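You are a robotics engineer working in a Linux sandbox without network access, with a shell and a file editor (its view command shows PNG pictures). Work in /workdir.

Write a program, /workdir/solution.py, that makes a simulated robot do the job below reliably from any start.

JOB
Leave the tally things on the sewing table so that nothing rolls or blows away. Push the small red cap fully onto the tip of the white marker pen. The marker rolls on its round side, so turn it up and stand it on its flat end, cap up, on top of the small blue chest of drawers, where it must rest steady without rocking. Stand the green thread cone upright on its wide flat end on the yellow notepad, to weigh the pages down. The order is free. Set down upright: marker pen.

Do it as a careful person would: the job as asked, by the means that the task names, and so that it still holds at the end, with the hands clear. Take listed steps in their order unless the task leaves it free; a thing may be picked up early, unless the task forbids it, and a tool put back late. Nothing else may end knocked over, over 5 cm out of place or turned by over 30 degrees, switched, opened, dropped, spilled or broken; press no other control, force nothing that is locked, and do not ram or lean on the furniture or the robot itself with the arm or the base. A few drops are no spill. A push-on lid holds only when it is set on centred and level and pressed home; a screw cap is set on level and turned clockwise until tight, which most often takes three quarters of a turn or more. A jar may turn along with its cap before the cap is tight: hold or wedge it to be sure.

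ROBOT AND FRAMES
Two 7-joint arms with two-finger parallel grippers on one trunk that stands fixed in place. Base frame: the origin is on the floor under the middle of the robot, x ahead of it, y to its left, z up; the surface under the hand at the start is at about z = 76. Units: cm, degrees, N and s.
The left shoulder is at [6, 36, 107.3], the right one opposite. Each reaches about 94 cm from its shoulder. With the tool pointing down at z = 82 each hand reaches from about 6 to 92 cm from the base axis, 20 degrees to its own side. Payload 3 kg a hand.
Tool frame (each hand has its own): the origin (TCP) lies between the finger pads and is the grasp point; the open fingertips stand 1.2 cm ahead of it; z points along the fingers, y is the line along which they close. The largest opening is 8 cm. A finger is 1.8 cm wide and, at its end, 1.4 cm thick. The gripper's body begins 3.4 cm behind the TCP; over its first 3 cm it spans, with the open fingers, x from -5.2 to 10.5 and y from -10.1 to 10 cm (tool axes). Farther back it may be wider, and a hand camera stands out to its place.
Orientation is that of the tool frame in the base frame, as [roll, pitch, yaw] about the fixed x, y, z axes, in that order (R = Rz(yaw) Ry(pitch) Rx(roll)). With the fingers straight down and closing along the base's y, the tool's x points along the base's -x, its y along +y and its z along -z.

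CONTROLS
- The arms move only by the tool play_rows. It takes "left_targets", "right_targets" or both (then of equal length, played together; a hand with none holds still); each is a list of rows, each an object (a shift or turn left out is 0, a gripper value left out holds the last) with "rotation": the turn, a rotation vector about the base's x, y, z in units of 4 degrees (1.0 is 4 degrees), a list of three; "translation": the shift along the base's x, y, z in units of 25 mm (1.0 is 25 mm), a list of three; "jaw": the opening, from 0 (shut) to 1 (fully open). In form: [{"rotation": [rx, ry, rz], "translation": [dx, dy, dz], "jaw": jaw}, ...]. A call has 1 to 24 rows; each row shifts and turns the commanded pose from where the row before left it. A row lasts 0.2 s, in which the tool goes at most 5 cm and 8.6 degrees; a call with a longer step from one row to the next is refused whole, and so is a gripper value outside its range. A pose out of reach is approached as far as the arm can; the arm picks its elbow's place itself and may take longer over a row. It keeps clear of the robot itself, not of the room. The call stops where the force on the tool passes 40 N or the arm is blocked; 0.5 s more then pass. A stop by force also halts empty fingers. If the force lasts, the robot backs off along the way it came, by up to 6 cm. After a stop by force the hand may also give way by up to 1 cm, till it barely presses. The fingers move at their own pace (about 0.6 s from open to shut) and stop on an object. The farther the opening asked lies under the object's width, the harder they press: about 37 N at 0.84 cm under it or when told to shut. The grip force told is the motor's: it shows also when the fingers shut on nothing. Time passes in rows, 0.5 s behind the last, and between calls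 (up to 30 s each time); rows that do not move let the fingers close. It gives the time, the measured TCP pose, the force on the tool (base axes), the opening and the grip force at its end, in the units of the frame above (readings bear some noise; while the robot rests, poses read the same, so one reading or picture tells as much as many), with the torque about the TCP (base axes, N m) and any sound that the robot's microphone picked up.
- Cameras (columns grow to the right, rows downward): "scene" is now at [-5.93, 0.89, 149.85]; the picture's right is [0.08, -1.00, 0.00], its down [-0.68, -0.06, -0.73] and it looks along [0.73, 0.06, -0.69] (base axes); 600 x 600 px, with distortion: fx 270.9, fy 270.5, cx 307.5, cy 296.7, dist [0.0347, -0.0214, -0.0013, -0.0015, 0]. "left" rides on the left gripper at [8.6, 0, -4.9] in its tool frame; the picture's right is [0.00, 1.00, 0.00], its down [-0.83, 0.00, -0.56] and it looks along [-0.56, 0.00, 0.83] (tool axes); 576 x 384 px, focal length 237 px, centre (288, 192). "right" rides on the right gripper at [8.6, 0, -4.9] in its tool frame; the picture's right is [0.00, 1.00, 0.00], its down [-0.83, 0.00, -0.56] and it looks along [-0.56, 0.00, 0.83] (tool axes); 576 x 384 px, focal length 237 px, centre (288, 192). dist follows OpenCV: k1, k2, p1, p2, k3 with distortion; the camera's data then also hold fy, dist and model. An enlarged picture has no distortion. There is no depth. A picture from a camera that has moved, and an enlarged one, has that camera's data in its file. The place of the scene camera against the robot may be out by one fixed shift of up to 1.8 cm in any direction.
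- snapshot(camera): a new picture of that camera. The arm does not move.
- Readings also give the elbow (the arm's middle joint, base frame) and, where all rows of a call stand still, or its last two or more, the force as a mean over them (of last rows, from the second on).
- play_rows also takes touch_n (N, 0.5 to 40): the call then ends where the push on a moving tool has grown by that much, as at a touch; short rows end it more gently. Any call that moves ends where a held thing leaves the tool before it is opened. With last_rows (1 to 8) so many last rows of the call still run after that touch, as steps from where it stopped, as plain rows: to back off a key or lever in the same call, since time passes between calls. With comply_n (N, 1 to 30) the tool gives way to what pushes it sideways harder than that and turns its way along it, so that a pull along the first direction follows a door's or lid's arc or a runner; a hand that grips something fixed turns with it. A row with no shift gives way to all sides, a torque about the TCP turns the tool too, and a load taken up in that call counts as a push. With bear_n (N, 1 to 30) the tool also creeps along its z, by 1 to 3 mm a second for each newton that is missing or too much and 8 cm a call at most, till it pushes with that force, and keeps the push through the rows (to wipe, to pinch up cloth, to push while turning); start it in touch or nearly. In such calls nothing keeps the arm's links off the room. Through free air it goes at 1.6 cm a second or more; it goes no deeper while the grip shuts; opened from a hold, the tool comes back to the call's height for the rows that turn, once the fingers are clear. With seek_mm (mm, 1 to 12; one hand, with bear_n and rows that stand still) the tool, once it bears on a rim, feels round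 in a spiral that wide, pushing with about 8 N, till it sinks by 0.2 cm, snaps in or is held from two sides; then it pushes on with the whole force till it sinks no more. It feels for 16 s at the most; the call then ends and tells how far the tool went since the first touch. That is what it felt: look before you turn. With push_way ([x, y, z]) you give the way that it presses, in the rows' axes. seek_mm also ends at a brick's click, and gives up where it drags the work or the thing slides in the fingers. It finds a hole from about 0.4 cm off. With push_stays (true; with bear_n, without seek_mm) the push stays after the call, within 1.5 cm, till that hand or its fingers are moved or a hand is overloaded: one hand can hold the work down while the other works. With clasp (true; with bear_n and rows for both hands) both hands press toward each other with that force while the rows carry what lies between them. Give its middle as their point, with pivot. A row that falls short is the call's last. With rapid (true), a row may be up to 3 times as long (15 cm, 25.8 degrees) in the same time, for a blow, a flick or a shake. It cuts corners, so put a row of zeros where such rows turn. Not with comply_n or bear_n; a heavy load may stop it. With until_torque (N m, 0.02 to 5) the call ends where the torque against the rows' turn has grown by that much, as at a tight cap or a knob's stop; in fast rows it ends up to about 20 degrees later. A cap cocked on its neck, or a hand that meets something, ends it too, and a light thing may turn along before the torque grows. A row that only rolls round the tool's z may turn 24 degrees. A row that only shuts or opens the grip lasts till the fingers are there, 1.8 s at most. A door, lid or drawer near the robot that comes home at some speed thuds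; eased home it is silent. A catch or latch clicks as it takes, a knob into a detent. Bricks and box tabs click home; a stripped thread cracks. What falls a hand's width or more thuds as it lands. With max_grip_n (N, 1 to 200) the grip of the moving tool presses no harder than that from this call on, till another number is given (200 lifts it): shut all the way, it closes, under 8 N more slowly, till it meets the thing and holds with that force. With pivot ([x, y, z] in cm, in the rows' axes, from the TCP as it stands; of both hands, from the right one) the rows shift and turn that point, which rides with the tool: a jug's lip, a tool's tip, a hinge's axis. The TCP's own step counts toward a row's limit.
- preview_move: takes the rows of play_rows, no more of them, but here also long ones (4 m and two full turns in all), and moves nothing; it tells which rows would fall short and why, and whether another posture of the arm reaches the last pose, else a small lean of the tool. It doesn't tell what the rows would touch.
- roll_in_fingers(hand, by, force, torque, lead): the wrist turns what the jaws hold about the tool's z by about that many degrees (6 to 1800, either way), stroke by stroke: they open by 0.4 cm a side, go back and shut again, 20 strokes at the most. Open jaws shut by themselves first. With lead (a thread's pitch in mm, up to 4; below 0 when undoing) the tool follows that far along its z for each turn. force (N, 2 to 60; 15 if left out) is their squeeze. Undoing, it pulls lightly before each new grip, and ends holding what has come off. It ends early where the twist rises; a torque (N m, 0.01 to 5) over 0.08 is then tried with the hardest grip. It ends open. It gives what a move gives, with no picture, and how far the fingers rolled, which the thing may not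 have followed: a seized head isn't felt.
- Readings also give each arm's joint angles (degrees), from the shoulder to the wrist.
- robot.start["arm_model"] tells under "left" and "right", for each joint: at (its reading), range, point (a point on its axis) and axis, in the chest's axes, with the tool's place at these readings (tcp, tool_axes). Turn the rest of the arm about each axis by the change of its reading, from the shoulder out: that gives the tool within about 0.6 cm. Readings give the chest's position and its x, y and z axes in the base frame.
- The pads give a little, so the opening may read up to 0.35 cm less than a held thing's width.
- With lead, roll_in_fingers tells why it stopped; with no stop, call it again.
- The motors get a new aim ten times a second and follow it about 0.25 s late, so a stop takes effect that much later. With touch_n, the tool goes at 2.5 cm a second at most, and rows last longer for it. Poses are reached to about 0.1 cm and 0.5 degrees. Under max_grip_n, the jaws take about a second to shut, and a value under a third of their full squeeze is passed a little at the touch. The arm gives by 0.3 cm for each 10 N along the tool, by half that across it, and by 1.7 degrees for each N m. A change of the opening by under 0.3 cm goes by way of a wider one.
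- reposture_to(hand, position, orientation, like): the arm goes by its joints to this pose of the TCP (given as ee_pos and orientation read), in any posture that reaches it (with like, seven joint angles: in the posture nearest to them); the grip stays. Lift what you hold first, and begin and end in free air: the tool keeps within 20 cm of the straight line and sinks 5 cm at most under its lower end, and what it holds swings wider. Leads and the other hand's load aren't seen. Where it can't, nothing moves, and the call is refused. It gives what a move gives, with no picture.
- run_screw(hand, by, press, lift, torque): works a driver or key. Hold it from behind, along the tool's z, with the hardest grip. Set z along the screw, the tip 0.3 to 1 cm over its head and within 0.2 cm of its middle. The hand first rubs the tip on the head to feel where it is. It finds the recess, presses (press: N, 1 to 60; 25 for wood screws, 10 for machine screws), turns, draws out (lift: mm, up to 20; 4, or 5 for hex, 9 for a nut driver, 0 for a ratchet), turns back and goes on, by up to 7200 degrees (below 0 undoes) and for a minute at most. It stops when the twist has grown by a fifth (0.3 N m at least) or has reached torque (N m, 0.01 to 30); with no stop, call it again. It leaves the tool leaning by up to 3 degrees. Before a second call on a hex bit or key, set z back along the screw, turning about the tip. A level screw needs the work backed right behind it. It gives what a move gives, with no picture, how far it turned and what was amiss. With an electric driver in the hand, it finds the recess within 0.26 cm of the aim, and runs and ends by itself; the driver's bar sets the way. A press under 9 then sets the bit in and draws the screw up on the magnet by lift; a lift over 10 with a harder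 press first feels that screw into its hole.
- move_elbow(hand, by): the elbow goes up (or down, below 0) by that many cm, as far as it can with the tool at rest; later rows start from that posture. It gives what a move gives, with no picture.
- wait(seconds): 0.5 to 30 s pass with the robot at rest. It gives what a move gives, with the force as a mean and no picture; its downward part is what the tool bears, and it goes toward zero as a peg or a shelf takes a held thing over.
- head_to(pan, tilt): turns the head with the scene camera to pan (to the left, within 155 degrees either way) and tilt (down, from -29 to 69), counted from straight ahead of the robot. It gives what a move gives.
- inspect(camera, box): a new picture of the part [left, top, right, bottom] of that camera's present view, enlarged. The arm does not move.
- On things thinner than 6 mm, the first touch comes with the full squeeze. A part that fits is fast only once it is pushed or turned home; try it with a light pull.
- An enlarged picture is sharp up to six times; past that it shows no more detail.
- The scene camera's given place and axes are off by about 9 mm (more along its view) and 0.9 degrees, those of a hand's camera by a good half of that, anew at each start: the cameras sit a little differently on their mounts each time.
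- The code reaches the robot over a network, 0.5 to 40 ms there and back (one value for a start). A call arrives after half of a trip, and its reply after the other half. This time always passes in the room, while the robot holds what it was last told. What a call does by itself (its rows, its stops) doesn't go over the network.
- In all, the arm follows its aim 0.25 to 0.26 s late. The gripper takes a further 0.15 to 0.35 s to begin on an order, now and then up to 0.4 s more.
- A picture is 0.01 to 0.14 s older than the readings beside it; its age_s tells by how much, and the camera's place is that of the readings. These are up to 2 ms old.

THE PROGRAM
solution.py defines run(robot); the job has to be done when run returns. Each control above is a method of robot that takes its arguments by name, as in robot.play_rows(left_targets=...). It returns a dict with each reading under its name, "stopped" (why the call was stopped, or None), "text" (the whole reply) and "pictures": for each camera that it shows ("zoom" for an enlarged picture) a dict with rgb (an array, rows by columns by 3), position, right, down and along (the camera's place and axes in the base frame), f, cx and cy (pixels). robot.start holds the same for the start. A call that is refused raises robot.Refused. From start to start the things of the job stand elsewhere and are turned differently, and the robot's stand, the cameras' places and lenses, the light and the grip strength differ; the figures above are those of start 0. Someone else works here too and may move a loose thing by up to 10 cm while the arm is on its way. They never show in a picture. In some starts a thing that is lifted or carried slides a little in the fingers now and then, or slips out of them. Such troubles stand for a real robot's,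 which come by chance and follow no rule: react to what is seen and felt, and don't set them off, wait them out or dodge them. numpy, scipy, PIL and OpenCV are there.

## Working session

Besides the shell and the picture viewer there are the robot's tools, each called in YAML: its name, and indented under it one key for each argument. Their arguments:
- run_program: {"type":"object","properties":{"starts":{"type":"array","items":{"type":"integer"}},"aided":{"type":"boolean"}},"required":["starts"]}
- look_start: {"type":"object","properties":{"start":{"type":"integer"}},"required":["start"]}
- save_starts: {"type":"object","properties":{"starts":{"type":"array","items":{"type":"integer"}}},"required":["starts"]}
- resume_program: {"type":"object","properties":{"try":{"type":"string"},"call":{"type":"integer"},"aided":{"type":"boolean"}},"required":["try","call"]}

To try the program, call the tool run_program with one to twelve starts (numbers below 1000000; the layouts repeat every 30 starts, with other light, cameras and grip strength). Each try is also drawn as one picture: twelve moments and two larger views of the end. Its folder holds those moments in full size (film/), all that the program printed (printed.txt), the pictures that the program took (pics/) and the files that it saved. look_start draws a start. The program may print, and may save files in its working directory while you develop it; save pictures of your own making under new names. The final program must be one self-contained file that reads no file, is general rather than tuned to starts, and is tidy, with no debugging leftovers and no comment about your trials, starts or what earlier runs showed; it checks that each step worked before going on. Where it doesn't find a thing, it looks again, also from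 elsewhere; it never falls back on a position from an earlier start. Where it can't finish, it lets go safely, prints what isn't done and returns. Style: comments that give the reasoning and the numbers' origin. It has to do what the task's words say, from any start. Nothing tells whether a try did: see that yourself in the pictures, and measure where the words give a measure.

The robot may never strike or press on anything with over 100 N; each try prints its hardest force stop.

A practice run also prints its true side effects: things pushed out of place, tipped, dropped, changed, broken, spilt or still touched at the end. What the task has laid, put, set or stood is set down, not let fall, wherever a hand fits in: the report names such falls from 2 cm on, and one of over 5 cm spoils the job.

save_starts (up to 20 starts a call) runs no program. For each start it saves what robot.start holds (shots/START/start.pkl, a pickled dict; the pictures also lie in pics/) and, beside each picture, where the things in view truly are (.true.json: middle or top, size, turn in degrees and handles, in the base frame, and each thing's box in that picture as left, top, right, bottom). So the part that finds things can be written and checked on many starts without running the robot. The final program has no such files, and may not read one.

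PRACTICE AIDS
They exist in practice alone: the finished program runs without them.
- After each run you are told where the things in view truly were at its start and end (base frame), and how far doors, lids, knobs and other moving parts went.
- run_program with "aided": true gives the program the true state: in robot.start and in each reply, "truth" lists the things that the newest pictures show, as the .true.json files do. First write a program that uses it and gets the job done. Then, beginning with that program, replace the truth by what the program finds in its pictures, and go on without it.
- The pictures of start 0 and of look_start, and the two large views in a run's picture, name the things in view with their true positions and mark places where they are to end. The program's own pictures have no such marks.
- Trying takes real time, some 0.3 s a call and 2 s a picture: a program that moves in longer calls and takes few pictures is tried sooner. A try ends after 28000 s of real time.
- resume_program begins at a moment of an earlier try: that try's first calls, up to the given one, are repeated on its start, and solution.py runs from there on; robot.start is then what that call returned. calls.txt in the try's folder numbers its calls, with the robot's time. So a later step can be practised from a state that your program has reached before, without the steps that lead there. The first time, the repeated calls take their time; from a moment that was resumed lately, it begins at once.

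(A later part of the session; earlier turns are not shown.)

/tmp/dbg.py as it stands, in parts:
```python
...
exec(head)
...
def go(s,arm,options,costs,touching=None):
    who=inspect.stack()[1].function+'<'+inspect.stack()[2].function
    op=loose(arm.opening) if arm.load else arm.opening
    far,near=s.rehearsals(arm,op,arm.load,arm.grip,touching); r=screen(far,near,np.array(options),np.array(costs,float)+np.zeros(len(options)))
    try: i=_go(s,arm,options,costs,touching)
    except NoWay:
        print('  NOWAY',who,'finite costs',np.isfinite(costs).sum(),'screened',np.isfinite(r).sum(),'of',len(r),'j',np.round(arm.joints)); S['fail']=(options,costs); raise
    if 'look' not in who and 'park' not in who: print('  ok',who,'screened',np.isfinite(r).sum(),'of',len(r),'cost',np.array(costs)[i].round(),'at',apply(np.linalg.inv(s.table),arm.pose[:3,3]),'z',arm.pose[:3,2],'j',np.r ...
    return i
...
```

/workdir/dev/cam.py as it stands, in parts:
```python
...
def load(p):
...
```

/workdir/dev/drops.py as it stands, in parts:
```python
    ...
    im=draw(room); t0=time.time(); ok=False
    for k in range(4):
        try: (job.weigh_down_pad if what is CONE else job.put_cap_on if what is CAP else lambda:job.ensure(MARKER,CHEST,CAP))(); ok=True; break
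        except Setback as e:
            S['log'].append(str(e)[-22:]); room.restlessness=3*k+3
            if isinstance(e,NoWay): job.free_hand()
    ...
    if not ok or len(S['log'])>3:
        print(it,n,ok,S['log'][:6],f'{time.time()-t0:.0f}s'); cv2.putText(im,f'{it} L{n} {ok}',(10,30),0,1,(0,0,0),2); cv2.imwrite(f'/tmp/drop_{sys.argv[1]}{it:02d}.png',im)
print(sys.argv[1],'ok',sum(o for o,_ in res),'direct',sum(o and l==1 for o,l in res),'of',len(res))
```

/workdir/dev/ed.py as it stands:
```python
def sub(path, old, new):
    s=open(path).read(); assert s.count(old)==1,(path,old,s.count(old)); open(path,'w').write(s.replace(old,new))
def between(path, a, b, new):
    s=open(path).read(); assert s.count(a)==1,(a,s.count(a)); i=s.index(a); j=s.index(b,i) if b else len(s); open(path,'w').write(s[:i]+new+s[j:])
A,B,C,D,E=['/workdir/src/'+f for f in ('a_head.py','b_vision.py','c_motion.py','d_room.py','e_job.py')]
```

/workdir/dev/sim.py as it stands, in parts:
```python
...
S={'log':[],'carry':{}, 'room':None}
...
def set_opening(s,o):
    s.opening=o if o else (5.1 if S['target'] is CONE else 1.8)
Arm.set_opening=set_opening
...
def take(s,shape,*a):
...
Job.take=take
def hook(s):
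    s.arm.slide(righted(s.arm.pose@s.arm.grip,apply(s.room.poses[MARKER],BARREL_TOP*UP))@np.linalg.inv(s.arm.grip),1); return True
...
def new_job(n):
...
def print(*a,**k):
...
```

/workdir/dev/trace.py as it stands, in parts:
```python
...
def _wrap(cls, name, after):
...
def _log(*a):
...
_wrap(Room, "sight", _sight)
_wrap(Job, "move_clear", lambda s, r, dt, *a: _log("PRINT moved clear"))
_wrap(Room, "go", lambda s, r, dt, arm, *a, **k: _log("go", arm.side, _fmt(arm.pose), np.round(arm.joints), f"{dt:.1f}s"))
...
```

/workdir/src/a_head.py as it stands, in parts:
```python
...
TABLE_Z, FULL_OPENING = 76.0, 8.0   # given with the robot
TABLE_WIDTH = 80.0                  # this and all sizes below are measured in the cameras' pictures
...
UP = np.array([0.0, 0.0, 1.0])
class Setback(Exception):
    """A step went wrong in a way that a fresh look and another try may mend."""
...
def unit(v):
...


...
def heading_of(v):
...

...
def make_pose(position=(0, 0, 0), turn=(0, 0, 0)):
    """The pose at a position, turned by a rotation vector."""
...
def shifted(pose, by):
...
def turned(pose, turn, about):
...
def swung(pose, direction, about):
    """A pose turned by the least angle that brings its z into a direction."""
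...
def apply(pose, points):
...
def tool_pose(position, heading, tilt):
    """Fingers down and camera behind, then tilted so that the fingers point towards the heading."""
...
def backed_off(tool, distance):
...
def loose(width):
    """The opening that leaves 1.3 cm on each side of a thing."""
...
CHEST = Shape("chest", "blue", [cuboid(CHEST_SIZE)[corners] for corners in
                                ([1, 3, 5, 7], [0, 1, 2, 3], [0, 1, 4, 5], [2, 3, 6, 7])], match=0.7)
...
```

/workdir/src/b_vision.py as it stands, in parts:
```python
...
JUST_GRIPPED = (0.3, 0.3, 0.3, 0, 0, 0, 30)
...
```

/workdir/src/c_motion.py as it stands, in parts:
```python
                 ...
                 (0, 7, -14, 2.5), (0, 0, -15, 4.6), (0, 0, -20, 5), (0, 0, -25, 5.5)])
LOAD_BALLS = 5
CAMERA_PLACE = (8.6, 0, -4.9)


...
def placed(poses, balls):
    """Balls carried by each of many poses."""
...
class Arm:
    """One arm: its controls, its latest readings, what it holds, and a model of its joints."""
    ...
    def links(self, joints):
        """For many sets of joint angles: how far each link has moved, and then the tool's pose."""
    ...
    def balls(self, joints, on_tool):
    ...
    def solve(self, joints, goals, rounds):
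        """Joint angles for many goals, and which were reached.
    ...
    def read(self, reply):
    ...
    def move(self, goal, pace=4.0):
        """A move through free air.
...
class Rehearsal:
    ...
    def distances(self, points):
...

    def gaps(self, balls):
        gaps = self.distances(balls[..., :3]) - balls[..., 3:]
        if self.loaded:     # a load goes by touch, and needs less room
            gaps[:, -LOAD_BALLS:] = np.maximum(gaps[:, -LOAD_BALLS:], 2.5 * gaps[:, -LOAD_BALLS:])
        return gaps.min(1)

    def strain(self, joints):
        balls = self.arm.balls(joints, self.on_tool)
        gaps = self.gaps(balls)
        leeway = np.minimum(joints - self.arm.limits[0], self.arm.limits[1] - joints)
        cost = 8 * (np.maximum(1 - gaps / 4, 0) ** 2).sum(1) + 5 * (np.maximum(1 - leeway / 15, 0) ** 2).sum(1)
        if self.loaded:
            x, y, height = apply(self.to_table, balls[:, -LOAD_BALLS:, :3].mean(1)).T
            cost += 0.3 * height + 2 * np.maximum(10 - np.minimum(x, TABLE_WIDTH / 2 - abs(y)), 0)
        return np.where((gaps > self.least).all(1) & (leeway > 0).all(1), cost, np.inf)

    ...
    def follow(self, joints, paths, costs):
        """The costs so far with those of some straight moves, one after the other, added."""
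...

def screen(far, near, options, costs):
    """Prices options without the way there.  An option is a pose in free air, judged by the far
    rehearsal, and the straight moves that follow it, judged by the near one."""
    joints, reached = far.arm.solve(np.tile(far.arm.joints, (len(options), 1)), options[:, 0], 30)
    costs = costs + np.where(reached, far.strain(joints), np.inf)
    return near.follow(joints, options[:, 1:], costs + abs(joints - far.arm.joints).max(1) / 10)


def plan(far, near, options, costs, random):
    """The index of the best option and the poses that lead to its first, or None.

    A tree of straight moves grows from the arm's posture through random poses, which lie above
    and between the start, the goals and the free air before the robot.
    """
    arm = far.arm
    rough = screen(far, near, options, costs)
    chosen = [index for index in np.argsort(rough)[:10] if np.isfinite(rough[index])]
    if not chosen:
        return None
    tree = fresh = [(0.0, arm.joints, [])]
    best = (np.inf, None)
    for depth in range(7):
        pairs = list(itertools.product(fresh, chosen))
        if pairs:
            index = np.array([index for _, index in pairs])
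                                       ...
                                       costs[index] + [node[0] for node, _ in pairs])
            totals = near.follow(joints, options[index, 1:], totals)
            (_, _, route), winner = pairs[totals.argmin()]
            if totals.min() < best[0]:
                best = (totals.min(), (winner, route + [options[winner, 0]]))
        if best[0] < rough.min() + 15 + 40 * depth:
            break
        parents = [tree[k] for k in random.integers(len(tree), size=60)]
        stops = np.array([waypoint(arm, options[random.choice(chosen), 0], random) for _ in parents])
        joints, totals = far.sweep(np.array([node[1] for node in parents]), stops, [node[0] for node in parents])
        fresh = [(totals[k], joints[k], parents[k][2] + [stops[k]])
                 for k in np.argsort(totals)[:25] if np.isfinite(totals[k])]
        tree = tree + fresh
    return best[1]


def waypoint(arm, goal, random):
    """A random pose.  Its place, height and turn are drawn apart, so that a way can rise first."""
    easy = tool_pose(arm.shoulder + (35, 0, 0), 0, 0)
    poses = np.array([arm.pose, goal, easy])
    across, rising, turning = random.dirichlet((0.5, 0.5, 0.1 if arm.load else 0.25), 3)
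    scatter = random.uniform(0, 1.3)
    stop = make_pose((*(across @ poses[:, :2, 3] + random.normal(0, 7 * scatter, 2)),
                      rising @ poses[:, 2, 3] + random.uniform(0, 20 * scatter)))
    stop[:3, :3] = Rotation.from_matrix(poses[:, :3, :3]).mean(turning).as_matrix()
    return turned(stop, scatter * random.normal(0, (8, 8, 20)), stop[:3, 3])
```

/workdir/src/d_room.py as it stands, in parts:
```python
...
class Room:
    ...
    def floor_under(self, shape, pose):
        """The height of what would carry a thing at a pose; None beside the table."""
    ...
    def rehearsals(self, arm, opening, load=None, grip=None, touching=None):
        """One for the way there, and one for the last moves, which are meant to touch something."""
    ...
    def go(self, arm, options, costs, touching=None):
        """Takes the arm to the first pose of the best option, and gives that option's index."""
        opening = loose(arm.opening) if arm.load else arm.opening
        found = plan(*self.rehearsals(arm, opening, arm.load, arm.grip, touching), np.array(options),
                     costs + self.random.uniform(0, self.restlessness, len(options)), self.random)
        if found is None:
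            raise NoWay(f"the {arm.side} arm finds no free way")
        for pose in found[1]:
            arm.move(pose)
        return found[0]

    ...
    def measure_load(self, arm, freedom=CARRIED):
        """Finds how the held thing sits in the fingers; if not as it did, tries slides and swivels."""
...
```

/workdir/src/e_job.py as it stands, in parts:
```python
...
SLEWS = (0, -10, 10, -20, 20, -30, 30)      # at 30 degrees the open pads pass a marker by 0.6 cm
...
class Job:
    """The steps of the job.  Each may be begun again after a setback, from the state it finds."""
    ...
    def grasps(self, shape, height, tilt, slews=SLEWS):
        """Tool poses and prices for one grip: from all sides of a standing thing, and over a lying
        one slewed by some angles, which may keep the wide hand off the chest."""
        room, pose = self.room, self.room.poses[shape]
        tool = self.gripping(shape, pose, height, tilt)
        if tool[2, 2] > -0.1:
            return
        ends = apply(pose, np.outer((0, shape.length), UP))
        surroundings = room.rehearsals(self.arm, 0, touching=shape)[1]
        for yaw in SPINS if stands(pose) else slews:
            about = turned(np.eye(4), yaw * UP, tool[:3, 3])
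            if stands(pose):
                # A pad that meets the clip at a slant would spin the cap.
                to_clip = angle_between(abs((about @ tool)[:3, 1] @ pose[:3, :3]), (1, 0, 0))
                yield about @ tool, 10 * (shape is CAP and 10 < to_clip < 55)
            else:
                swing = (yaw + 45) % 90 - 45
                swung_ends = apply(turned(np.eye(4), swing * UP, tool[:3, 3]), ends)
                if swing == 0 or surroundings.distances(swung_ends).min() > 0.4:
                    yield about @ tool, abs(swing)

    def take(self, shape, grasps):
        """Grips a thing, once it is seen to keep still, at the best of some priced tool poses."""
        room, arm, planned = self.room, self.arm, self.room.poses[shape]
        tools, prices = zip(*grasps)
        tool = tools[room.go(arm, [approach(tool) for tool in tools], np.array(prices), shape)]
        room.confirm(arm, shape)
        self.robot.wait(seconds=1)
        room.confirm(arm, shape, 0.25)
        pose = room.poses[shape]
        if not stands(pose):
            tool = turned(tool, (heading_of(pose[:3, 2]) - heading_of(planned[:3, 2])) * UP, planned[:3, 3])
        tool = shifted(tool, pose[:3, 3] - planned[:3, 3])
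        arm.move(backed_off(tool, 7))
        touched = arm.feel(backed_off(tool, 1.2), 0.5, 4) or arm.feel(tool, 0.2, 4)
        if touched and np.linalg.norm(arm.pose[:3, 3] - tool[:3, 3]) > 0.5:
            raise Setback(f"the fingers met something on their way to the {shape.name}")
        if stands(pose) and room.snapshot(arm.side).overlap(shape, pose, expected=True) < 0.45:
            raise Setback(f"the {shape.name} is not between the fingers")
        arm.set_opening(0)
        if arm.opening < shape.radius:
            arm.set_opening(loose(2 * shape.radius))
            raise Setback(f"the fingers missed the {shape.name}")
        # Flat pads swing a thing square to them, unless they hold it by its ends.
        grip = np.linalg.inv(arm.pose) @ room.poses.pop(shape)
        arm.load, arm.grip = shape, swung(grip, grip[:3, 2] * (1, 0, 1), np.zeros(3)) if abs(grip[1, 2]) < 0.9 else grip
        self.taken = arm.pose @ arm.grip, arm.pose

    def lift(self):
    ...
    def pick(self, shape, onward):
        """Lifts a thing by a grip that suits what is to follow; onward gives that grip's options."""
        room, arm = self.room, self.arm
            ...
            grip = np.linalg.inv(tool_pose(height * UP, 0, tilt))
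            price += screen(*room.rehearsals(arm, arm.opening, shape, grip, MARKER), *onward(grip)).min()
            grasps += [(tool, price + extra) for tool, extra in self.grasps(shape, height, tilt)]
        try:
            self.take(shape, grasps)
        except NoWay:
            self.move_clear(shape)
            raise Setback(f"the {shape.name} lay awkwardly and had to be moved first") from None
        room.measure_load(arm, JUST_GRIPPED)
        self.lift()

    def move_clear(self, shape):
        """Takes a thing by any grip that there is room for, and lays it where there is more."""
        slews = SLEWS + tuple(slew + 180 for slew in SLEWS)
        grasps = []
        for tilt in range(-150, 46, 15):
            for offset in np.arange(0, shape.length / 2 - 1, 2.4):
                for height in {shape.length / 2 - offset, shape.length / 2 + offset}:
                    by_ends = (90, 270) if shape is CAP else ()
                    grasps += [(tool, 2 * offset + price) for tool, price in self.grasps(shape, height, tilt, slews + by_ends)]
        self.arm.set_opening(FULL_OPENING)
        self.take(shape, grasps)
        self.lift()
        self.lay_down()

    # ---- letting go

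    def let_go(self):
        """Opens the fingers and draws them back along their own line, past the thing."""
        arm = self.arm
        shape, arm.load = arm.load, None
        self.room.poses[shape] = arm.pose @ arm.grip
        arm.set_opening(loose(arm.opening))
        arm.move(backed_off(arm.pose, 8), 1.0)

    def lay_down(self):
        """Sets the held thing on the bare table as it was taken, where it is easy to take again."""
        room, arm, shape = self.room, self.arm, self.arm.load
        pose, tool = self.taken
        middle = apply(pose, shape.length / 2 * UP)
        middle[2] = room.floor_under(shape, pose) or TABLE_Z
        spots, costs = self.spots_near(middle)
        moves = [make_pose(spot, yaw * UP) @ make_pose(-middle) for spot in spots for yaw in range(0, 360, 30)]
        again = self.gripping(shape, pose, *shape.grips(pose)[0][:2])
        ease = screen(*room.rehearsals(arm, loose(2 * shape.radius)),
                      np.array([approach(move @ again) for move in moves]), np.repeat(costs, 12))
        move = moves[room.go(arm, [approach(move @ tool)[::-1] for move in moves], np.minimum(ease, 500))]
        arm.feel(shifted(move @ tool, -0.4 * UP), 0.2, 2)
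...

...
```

```bash
cd /workdir && python3 - <<'EOF'
import pickle
for n in (0,14,7):
    s=pickle.load(open(f'shots/{n}/start.pkl','rb')); print(s['arm_model']['left']['range'], s['left_joint angles'], s['right_joint angles'])
print(s['arm_model']['right']['range'])
EOF
cat > /tmp/e.py <<'EOF'
exec(open('/workdir/dev/ed.py').read())
between(C,'def screen(far, near','def plan(far','''def screen(far, near, options, costs):
    """Prices options without the way there, and gives the posture in which each begins.

    An option is a pose in free air, judged by the far rehearsal, and the straight moves that
    follow it, judged by the near one.  It is sought from the present posture and from an easy one.
    """
    arm, count = far.arm, len(options)
    options = np.concatenate([options, options])
    joints, reached = arm.solve(np.repeat([arm.joints, EASY_POSTURE], count, axis=0), options[:, 0], 30)
    costs = np.tile(costs + np.zeros(count), 2) + np.where(reached, far.strain(joints), np.inf)
    costs[count:] += 20     # the elbow may not come to where the easy posture has it
    costs = near.follow(joints, options[:, 1:], costs + abs(joints - arm.joints).max(1) / 10)
    better = np.arange(count) + count * costs.reshape(2, count).argmin(0)
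    return costs[better], joints[better]


''')
sub(C,'''    rough = screen(far, near, options, costs)
''','''    rough, postures = screen(far, near, options, costs)
''')
sub(C,'''        stops = np.array([waypoint(arm, options[random.choice(chosen), 0], random) for _ in parents])
''','''        stops = np.array([waypoint(arm, node[1], postures[random.choice(chosen)], random) for node in parents])
''')
between(C,'def waypoint(',None,'''def waypoint(arm, posture, goal, random):
    """A random pose between three postures: a given one, the goal's and the easy one.

    Its place, height and turn are drawn apart, so that a way can rise first.  The turn is drawn
    among the joint angles, so that a wound-up wrist goes the long way round.
    """
    postures = np.array([posture, goal, EASY_POSTURE])
    across, rising, turning = random.dirichlet((0.5, 0.5, 0.1 if arm.load else 0.25), 3)
    *poses, stop = arm.links(np.vstack([postures, turning @ postures]))[:, 7]
    places, scatter = np.array(poses)[:, :3, 3], random.uniform(0, 1.3)
    stop[:2, 3] = across @ places[:, :2] + random.normal(0, 7 * scatter, 2)
    stop[2, 3] = rising @ places[:, 2] + random.uniform(0, 20 * scatter)
    return turned(stop, scatter * random.normal(0, (8, 8, 20)), stop[:3, 3])
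''')
sub(C,'''LOAD_BALLS = 5
''','''LOAD_BALLS = 5
EASY_POSTURE = (0, -25, 0, 145, 0, 60, 0)      # elbow up, fingers down, 42 cm before the shoulder
''')
sub(E,'''*onward(grip)).min()''','''*onward(grip))[0].min()''')
sub(E,'''np.repeat(costs, 12))
''','''np.repeat(costs, 12))[0]
''')
sub('/tmp/dbg.py',"np.zeros(len(options)))\n","np.zeros(len(options)))[0]\n")
EOF
python3 /tmp/e.py; export OMP_NUM_THREADS=1; python3 - <<'EOF'
exec(open('dev/sim.py').read().split("if __name__")[0])
j=new_job(0)
for a in j.room.arms: print(a.links(np.array([EASY_POSTURE],float))[0,7])
EOF
python3 /tmp/dbg.py c 1 50 10 18 31 | cut -c1-190; python3 /tmp/dbg.py m 1 40 19 23 | cut -c1-190 | head -30
```

```text
[[-164.0, 164.0], [-99.0, 99.0], [-164.0, 164.0], [6.0, 174.0], [-164.0, 164.0], [-33.0, 179.0], [-209.0, 119.0]] [2.0, -8.6, 3.7, 132.8, 0.7, 55.7, 5.3] [12.8, 0.7, 4.4, 123.9, -0.1, 55.4, 17.3]
[[-164.0, 164.0], [-99.0, 99.0], [-164.0, 164.0], [6.0, 174.0], [-164.0, 164.0], [-33.0, 179.0], [-209.0, 119.0]] [-81.5, -22.7, -6.9, 141.1, -3.0, 61.5, -86.4] [-0.1, 14.8, 0.2, 97.9, 0.0, 67.3, 0.0]
[[-164.0, 164.0], [-99.0, 99.0], [-164.0, 164.0], [6.0, 174.0], [-164.0, 164.0], [-33.0, 179.0], [-209.0, 119.0]] [7.4, 0.9, 4.7, 108.3, -0.1, 70.8, 12.1] [5.3, 2.0, 2.4, 120.5, -0.1, 57.6, 7.8]
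[[-164.0, 164.0], [-99.0, 99.0], [-164.0, 164.0], [6.0, 174.0], [-164.0, 164.0], [-33.0, 179.0], [-209.0, 119.0]]
[[ -1.   -0.    0.   46.3]
 [ -0.    1.   -0.   36. ]
 [ -0.   -0.   -1.  106.7]
 [  0.    0.    0.    1. ]]
[[ -1.    0.   -0.   46.3]
 [  0.    1.   -0.  -36. ]
 [  0.   -0.   -1.  106.7]
 [  0.    0.    0.    1. ]]
  NOWAY take<take finite costs 14 screened 0 of 14 j [ 30.  16. -12. 133.   9.  17.  -7.]
  ok take<take screened 14 of 160 cost 0.0 at [ 9.3 20.7  8.5] z [ 0.4 -0.3 -0.9] j [-22.  29.  41. 136.  31.  -7. -63.]
  ok lay_down<move_clear screened 53 of 240 cost 37.0 at [13.  30.   4.5] z [ 0.5 -0.1 -0.9] j [-13.  36.  27. 130.  44. -18. -51.]
  ok take<take screened 2 of 14 cost 38.0 at [14.9 29.9  9.4] z [-0.2  0.  -1. ] j [  13.   32.   -7.  106.    6.   53. -179.]
  ok put_cap_on<<module> screened 4 of 24 cost 0.0 at [20.7 19.5 25.3] z [ 0.5 -0.9 -0.2] j [ 12.  22.  -9. 115. 110.  62.  42.]
  NOWAY take<take finite costs 14 screened 0 of 14 j [ 22.  12.  -1. 139.   1.  14.  -1.]
  ok take<take screened 3 of 160 cost 0.0 at [ 4.5 20.4  8.5] z [ 0.5  0.1 -0.9] j [ 76.  31. -50. 141. -15.  -3.  64.]
  ok lay_down<move_clear screened 26 of 240 cost 52.0 at [ 9.  30.   4.5] z [ 0.5 -0.1 -0.9] j [ 29.  34. -27. 135. -46. -24.  44.]
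  ok take<take screened 2 of 14 cost 26.0 at [ 8.5 28.2  9.4] z [ 0.   0.2 -1. ] j [ 24.  21.  -9. 126. -12.  34. 101.]
  ok put_cap_on<<module> screened 8 of 24 cost 0.0 at [14.6 21.2 25.3] z [ 0.5 -0.9 -0.2] j [-31.  18.  42. 125. 110.  49.  33.]
  NOWAY take<take finite costs 12 screened 0 of 12 j [  3.  17.  23. 111. -10.  39.   7.]
  ok take<take screened 6 of 120 cost 0.0 at [12.2 13.5 19.4] z [ 0.6 -0.3 -0.7] j [ 34.  20. -15. 133. -25. -19.  23.]
  NOWAY lay_down<move_clear finite costs 240 screened 0 of 240 j [ 29.  30. -10. 120. -27. -16.  25.]
  NOWAY lay_down<free_hand finite costs 240 screened 0 of 240 j [ 29.  30. -10. 120. -27. -16.  25.]
  NOWAY take<take finite costs 12 screened 0 of 12 j [ -7.  19.  35. 111. -17.  39.  11.]
  ok take<take screened 6 of 120 cost 0.0 at [13.7 12.8 20.7] z [ 0.4 -0.2 -0.9] j [ -4.  19.  27. 123. -29.  11.  20.]
  ok lay_down<move_clear screened 25 of 240 cost 62.0 at [13.  30.   4.6] z [-0.2 -0.4 -0.9] j [-54.  70.  65. 105. -41.  58. -91.]
  ok take<take screened 2 of 14 cost 29.0 at [12.2 28.3  9.4] z [ 0.1  0.2 -1. ] j [-13.  28.  27. 119. -36.  39. 104.]
  ok put_cap_on<<module> screened 6 of 24 cost 0.0 at [16.  19.7 25.3] z [ 0.5 -0.9 -0.2] j [-63.  81.  85. 131.  10.  -7.  85.]
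31 19 True ['cap@135', ' arm finds no free way', 'cap@120', ' had to be moved first', 'cap@80'] 7s
c ok 3 direct 0 of 3
  NOWAY take<take finite costs 21 screened 0 of 21 j [ 47.  20. -36.  98.  15.  52.  -9.]
  ok take<take screened 119 of 700 cost 10.0 at [25.4 34.8 17.8] z [ 0.2 -0.8 -0.5] j [  -5.   50.   -9.   73.   71.   76. -120.]
  ok lay_down<move_clear screened 2 of 240 cost 69.0 at [ 4.4 31.4  4.6] z [ 0.8 -0.3 -0.5] j [   3.   26.   -0.  135.  161.   42. -173.]
  ok take<take screened 8 of 21 cost 50.0 at [10.8 30.   9.4] z [-0.2 -0.  -1. ] j [  -6.   35.   14.  102.   -7.   57. -167.]
  ok set_down<stand_on screened 76 of 408 cost 6.0 at [27.2 16.7 21.4] z [ 0.9  0.3 -0.2] j [  43.   44.  -32.   88. -115.   28.  -31.]
  NOWAY take<take finite costs 21 screened 0 of 21 j [ 43.  16. -42. 104.  15.  50.  -9.]
  ok take<take screened 113 of 700 cost 0.0 at [30.7 42.7 17.8] z [ 0.3 -0.8 -0.5] j [ -11.   63.   -9.   51.   71.   77. -110.]
  NOWAY lay_down<move_clear finite costs 240 screened 0 of 240 j [  -7.   67.   -8.   45.   72.   73. -106.]
  NOWAY lay_down<free_hand finite costs 240 screened 0 of 240 j [  -7.   67.   -8.   45.   72.   73. -106.]
  NOWAY take<take finite costs 21 screened 0 of 21 j [ 42.  16. -40. 104.  14.  50.  -9.]
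  ok take<take screened 113 of 700 cost 0.0 at [30.7 42.7 17.8] z [ 0.3 -0.8 -0.5] j [ -12.   63.   -8.   51.   70.   77. -110.]
  NOWAY lay_down<move_clear finite costs 240 screened 0 of 240 j [  -7.   67.   -7.   45.   71.   73. -106.]
  NOWAY lay_down<free_hand finite costs 240 screened 0 of 240 j [  -7.   67.   -7.   45.   71.   73. -106.]
  NOWAY take<take finite costs 21 screened 0 of 21 j [ 40.  16. -39. 104.  13.  50.  -8.]
  ok take<take screened 113 of 700 cost 0.0 at [30.7 42.7 17.8] z [ 0.3 -0.8 -0.5] j [ -12.   63.   -7.   51.   70.   77. -110.]
  NOWAY lay_down<move_clear finite costs 240 screened 0 of 240 j [  -8.   67.   -6.   45.   70.   73. -106.]
  NOWAY lay_down<free_hand finite costs 240 screened 0 of 240 j [  -8.   67.   -6.   45.   70.   73. -106.]
  NOWAY take<take finite costs 9 screened 0 of 9 j [ 39.  15. -37. 104.  13.  50.  -8.]
  ok take<take screened 75 of 220 cost 0.0 at [30.7 42.7 17.8] z [ 0.3 -0.8 -0.5] j [ -13.   63.   -6.   51.   69.   76. -110.]
  NOWAY lay_down<move_clear finite costs 240 screened 0 of 240 j [  -8.   67.   -5.   45.   69.   72. -106.]
  NOWAY lay_down<free_hand finite costs 240 screened 0 of 240 j [  -8.   67.   -5.   45.   69.   72. -106.]
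23 25 False ['mark@150', ' arm finds no free way', 'mark@150', ' arm finds no free way', 'mark@150', ' arm finds no free way'] 20s
m ok 1 direct 0 of 2
```

```bash
cd /workdir && cat > /tmp/e.py <<'EOF'
exec(open('/workdir/dev/ed.py').read())
between(E,'''        try:
            self.take(shape, grasps)''','''    # ---- letting go''','''        try:
            self.take(shape, grasps)
        except NoWay:
            self.move_clear(shape)
            raise Setback(f"the {shape.name} was in an awkward place and had to be moved first") from None
        room.measure_load(arm, JUST_GRIPPED)
        self.lift()

    def move_clear(self, shape):
        """Takes a thing by any grip that there is room for, the more from above and the nearer its
        middle the better, and lays it where there is more.  If there is none, pushes it."""
        slews = SLEWS + tuple(slew + 180 for slew in SLEWS)
        grasps = [(tool, price + 2 * abs(height - shape.length / 2) + 30 * np.hypot(*tool[:2, 2]))
                  for height in np.linspace(1.2, shape.length - 1.2, 5) for tilt in range(-145, 46, 12)
                  for tool, price in self.grasps(shape, height, tilt, slews)]
        try:
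            self.take(shape, grasps)
        except NoWay:
            self.nudge(shape)
        else:
            self.lift()
            self.lay_down()

    def nudge(self, shape):
        """Pushes a thing towards open ground with the shut fingertips.

        Only a hand that stands square to the chest gets close to it, so all ways count from there.
        """
        room, arm, pose = self.room, self.arm, self.room.poses[shape]
        arm.set_opening(0)
        far, near = room.rehearsals(arm, 0, touching=shape)
        floor = room.floor_under(shape, pose) or TABLE_Z
        points = apply(pose, np.outer(np.linspace(shape.radius, shape.length - shape.radius, 3), UP))
        points[:, 2] = floor + 1.8      # for the TCP: the tips then pass 0.3 to 0.6 cm over the floor
        headings = heading_of(room.poses[CHEST][:3, 0]) + np.arange(0, 360, 15)
        hands = [tool_pose((0, 0, 0), heading, tilt) for heading in headings for tilt in (0, 28, -30, -55)]
        options, costs = [], []
        for way, length in itertools.product(map(level, headings[::2]), (3, 7)):
            track = points + np.linspace(1, length, 4)[:, None, None] * way
            if (near.distances(track).min() < 0.3 or near.edge_distance(track[-1]).min() < 5
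                    or room.floor_under(shape, shifted(pose, (length + 2) * way)) != floor):
                continue
            openness = near.distances(track[-1].mean(0) + 8 * UP).min()
            for point, aside in itertools.product(np.unique(points, axis=0), (-1, 0, 1)):
                starts = make_pose(point - (shape.radius + 2.5) * way + aside * np.cross(UP, way)) @ hands
                for start in starts[far.gaps(placed(starts, far.on_tool)) > 0]:
                    end = shifted(start, (length + 1) * way)
                    options.append([backed_off(start, 8), start, end, backed_off(end, 5)])
                    costs.append(8 * (10 - openness) + 5 * abs(aside))
        _, start, end, away = options[room.go(arm, options, np.array(costs), shape)]
        if not arm.feel(start, 0.3, 3):
            arm.feel(end, 0.3, 4)
        arm.move(backed_off(arm.pose, 5), 1.0)

''')
sub(E,"_, start, end, away = options","_, start, end, _ = options")
sub(E,'''                swing = (yaw + 45) % 90 - 45
''','''                swing = (yaw + 90) % 180 - 90
''')
sub(E,'''        # Flat pads swing a thing square to them, unless they hold it by its ends.
        grip = np.linalg.inv(arm.pose) @ room.poses.pop(shape)
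        arm.load, arm.grip = shape, swung(grip, grip[:3, 2] * (1, 0, 1), np.zeros(3)) if abs(grip[1, 2]) < 0.9 else grip
''','''        grip = np.linalg.inv(arm.pose) @ room.poses.pop(shape)
        arm.load, arm.grip = shape, swung(grip, grip[:3, 2] * (1, 0, 1), np.zeros(3))   # flat pads swing it square
''')
sub(C,'''    def gaps(self, balls):''','''    def edge_distance(self, points):
        x, y, _ = apply(self.to_table, points).T
        return np.minimum(x, TABLE_WIDTH / 2 - abs(y))

    def gaps(self, balls):''')
sub(C,'''            x, y, height = apply(self.to_table, balls[:, -LOAD_BALLS:, :3].mean(1)).T
            cost += 0.3 * height + 2 * np.maximum(10 - np.minimum(x, TABLE_WIDTH / 2 - abs(y)), 0)
''','''            middles = balls[:, -LOAD_BALLS:, :3].mean(1)
            cost += 0.3 * (middles[:, 2] - TABLE_Z) + 2 * np.maximum(10 - self.edge_distance(middles), 0)
''')
sub(D,'''        opening = loose(arm.opening) if arm.load else arm.opening
        found = plan(*self.rehearsals(arm, opening, arm.load, arm.grip, touching), np.array(options),
                     costs + self.random.uniform(0, self.restlessness, len(options)), self.random)
        if found is None:
''','''        opening = loose(arm.opening) if arm.load else arm.opening
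        costs = costs + self.random.uniform(0, self.restlessness, len(options))
        found = len(options) and plan(*self.rehearsals(arm, opening, arm.load, arm.grip, touching),
                                      np.array(options), costs, self.random)
        if not found:
''')
s=open('/workdir/dev/sim.py').read()
s=s.replace("def hook(s):",'''_nudge=Job.nudge
def nudge(s,shape):
    fe=Arm.feel; st=[]
    def feel(a,goal,pace,force): st.append(goal[:3,3]); return fe(a,goal,pace,force)
    Arm.feel=feel; S['target']=None
    try: _nudge(s,shape)
    finally: Arm.feel=fe
    d=st[1]-st[0]; d-=unit(d); s.room.poses[shape]=shifted(s.room.poses[shape],d); S['log'].append(f'nudge{np.linalg.norm(d):.0f}')
Job.nudge=nudge
def hook(s):''')
s=s.replace("s.opening=o if o else (5.1 if","s.opening=o if o or not S['target'] else (5.1 if")
open('/workdir/dev/sim.py','w').write(s)
s=open('/workdir/dev/drops.py').read()
s=s.replace("for k in range(4):","for k in range(6):").replace("S['log'].append(str(e)[-22:])","S['log'].append(str(e)[-11:])").replace("S['log'][:6]","S['log'][:12]")
open('/workdir/dev/drops.py','w').write(s)
s=open('/workdir/dev/trace.py').read()
s=s.replace('''_wrap(Job, "move_clear"''','''_wrap(Job, "nudge", lambda s, r, dt, *a: _log("PRINT nudged"))\n_wrap(Job, "move_clear"''')
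open('/workdir/dev/trace.py','w').write(s)
EOF
python3 /tmp/e.py; rm /tmp/drop_*; export OMP_NUM_THREADS=1; (timeout 570 python3 dev/drops.py c 1 50 > /tmp/c.txt 2>&1 &  timeout 570 python3 dev/drops.py m 1 40 > /tmp/m.txt 2>&1; wait); cat /tmp/c.txt /tmp/m.txt | cut -c1-200
```

```text
Traceback (most recent call last):
  File "<string>", line 1194, in pick
  File "<string>", line 56, in take
  File "<string>", line 1159, in take
  File "<string>", line 835, in go
NoWay: the left arm finds no free way

During handling of the above exception, another exception occurred:

Traceback (most recent call last):
  File "<string>", line 1209, in move_clear
  File "<string>", line 56, in take
  File "<string>", line 1159, in take
  File "<string>", line 835, in go
NoWay: the left arm finds no free way

During handling of the above exception, another exception occurred:

Traceback (most recent call last):
  File "/workdir/dev/drops.py", line 26, in <module>
    try: (job.weigh_down_pad if what is CONE else job.put_cap_on if what is CAP else lambda:job.ensure(MARKER,CHEST,CAP))(); ok=True; break
         ~~~~~~~~~~~~~~~~~~~~~~~~~~~~~~~~~~~~~~~~~~~~~~~~~~~~~~~~~~~~~~~~~~~~~~~~~~~~~~~~~~~~~~~~~~~~~~~~~~~~~~~~~~~~~~~~^^
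  File "<string>", line 1354, in put_cap_on
  File "<string>", line 1196, in pick
  File "<string>", line 1211, in move_clear
  File "<string>", line 63, in nudge
  File "<string>", line 1238, in nudge
IndexError: boolean index did not match indexed array along axis 1; size of axis is 4 but size of corresponding boolean axis is 18
Traceback (most recent call last):
  File "<string>", line 1194, in pick
  File "<string>", line 56, in take
  File "<string>", line 1159, in take
  File "<string>", line 835, in go
NoWay: the left arm finds no free way

During handling of the above exception, another exception occurred:

Traceback (most recent call last):
  File "<string>", line 1209, in move_clear
  File "<string>", line 56, in take
  File "<string>", line 1159, in take
  File "<string>", line 835, in go
NoWay: the left arm finds no free way

During handling of the above exception, another exception occurred:

Traceback (most recent call last):
  File "/workdir/dev/drops.py", line 26, in <module>
    try: (job.weigh_down_pad if what is CONE else job.put_cap_on if what is CAP else lambda:job.ensure(MARKER,CHEST,CAP))(); ok=True; break
         ~~~~~~~~~~~~~~~~~~~~~~~~~~~~~~~~~~~~~~~~~~~~~~~~~~~~~~~~~~~~~~~~~~~~~~~~~~~~~~~~~~~~~~~~~~~~~~~~~~~~~~~~~~~~~~~~^^
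  File "/workdir/dev/drops.py", line 26, in <lambda>
    try: (job.weigh_down_pad if what is CONE else job.put_cap_on if what is CAP else lambda:job.ensure(MARKER,CHEST,CAP))(); ok=True; break
                                                                                            ~~~~~~~~~~^^^^^^^^^^^^^^^^^^
  File "<string>", line 1384, in ensure
  File "<string>", line 1299, in stand_on
  File "<string>", line 1196, in pick
  File "<string>", line 1211, in move_clear
  File "<string>", line 63, in nudge
  File "<string>", line 1238, in nudge
IndexError: boolean index did not match indexed array along axis 1; size of axis is 4 but size of corresponding boolean axis is 18
```

```bash
cd /workdir && sed -i 's/far.gaps(placed(starts, far.on_tool)) > 0/far.gaps(placed(starts, far.on_tool)).min(1) > 0/' src/e_job.py; export OMP_NUM_THREADS=1; (timeout 570 python3 dev/drops.py c 1 50 > /tmp/c.txt 2>&1 &  timeout 570 python3 dev/drops.py m 1 40 > /tmp/m.txt 2>&1; wait); tail -n 25 /tmp/c.txt /tmp/m.txt | sed "s/'//g" | cut -c1-200
```

```text
==> /tmp/c.txt <==
2 3 True [nudge3, moved first, nudge7, moved first, cap@85, moved first, cap@80] 8s
3 9 True [nudge7, moved first, cap@145, moved first, cap@80] 7s
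5 8 False [no free way, no free way, no free way, no free way, no free way, no free way] 13s
11 17 False [nudge3, moved first, nudge3, moved first, no free way, no free way, no free way, no free way] 17s
12 13 False [no free way, no free way, no free way, no free way, no free way, no free way] 20s
18 5 True [cap@119, moved first, cap@95, moved first, cap@62] 9s
22 0 False [no free way, no free way, no free way, no free way, no free way, no free way] 17s
29 5 True [cap@107, moved first, cap@95, moved first, cap@95, moved first, cap@80] 11s
41 24 False [nudge3, moved first, no free way, no free way, no free way, no free way, no free way] 14s
46 1 True [nudge7, moved first, cap@47, moved first, cap@80] 8s
47 16 False [nudge3, moved first, nudge3, moved first, nudge3, moved first, no free way, no free way, no free way] 15s
c ok 44 direct 32 of 50

==> /tmp/m.txt <==
3 16 False [nudge3, moved first, no free way, no free way, no free way, no free way, no free way] 15s
23 25 True [mark@131, no free way, mark@119, moved first, mark@88] 11s
30 26 True [nudge3, moved first, nudge3, moved first, mark@61, moved first, mark@78] 12s
m ok 39 direct 25 of 40
```

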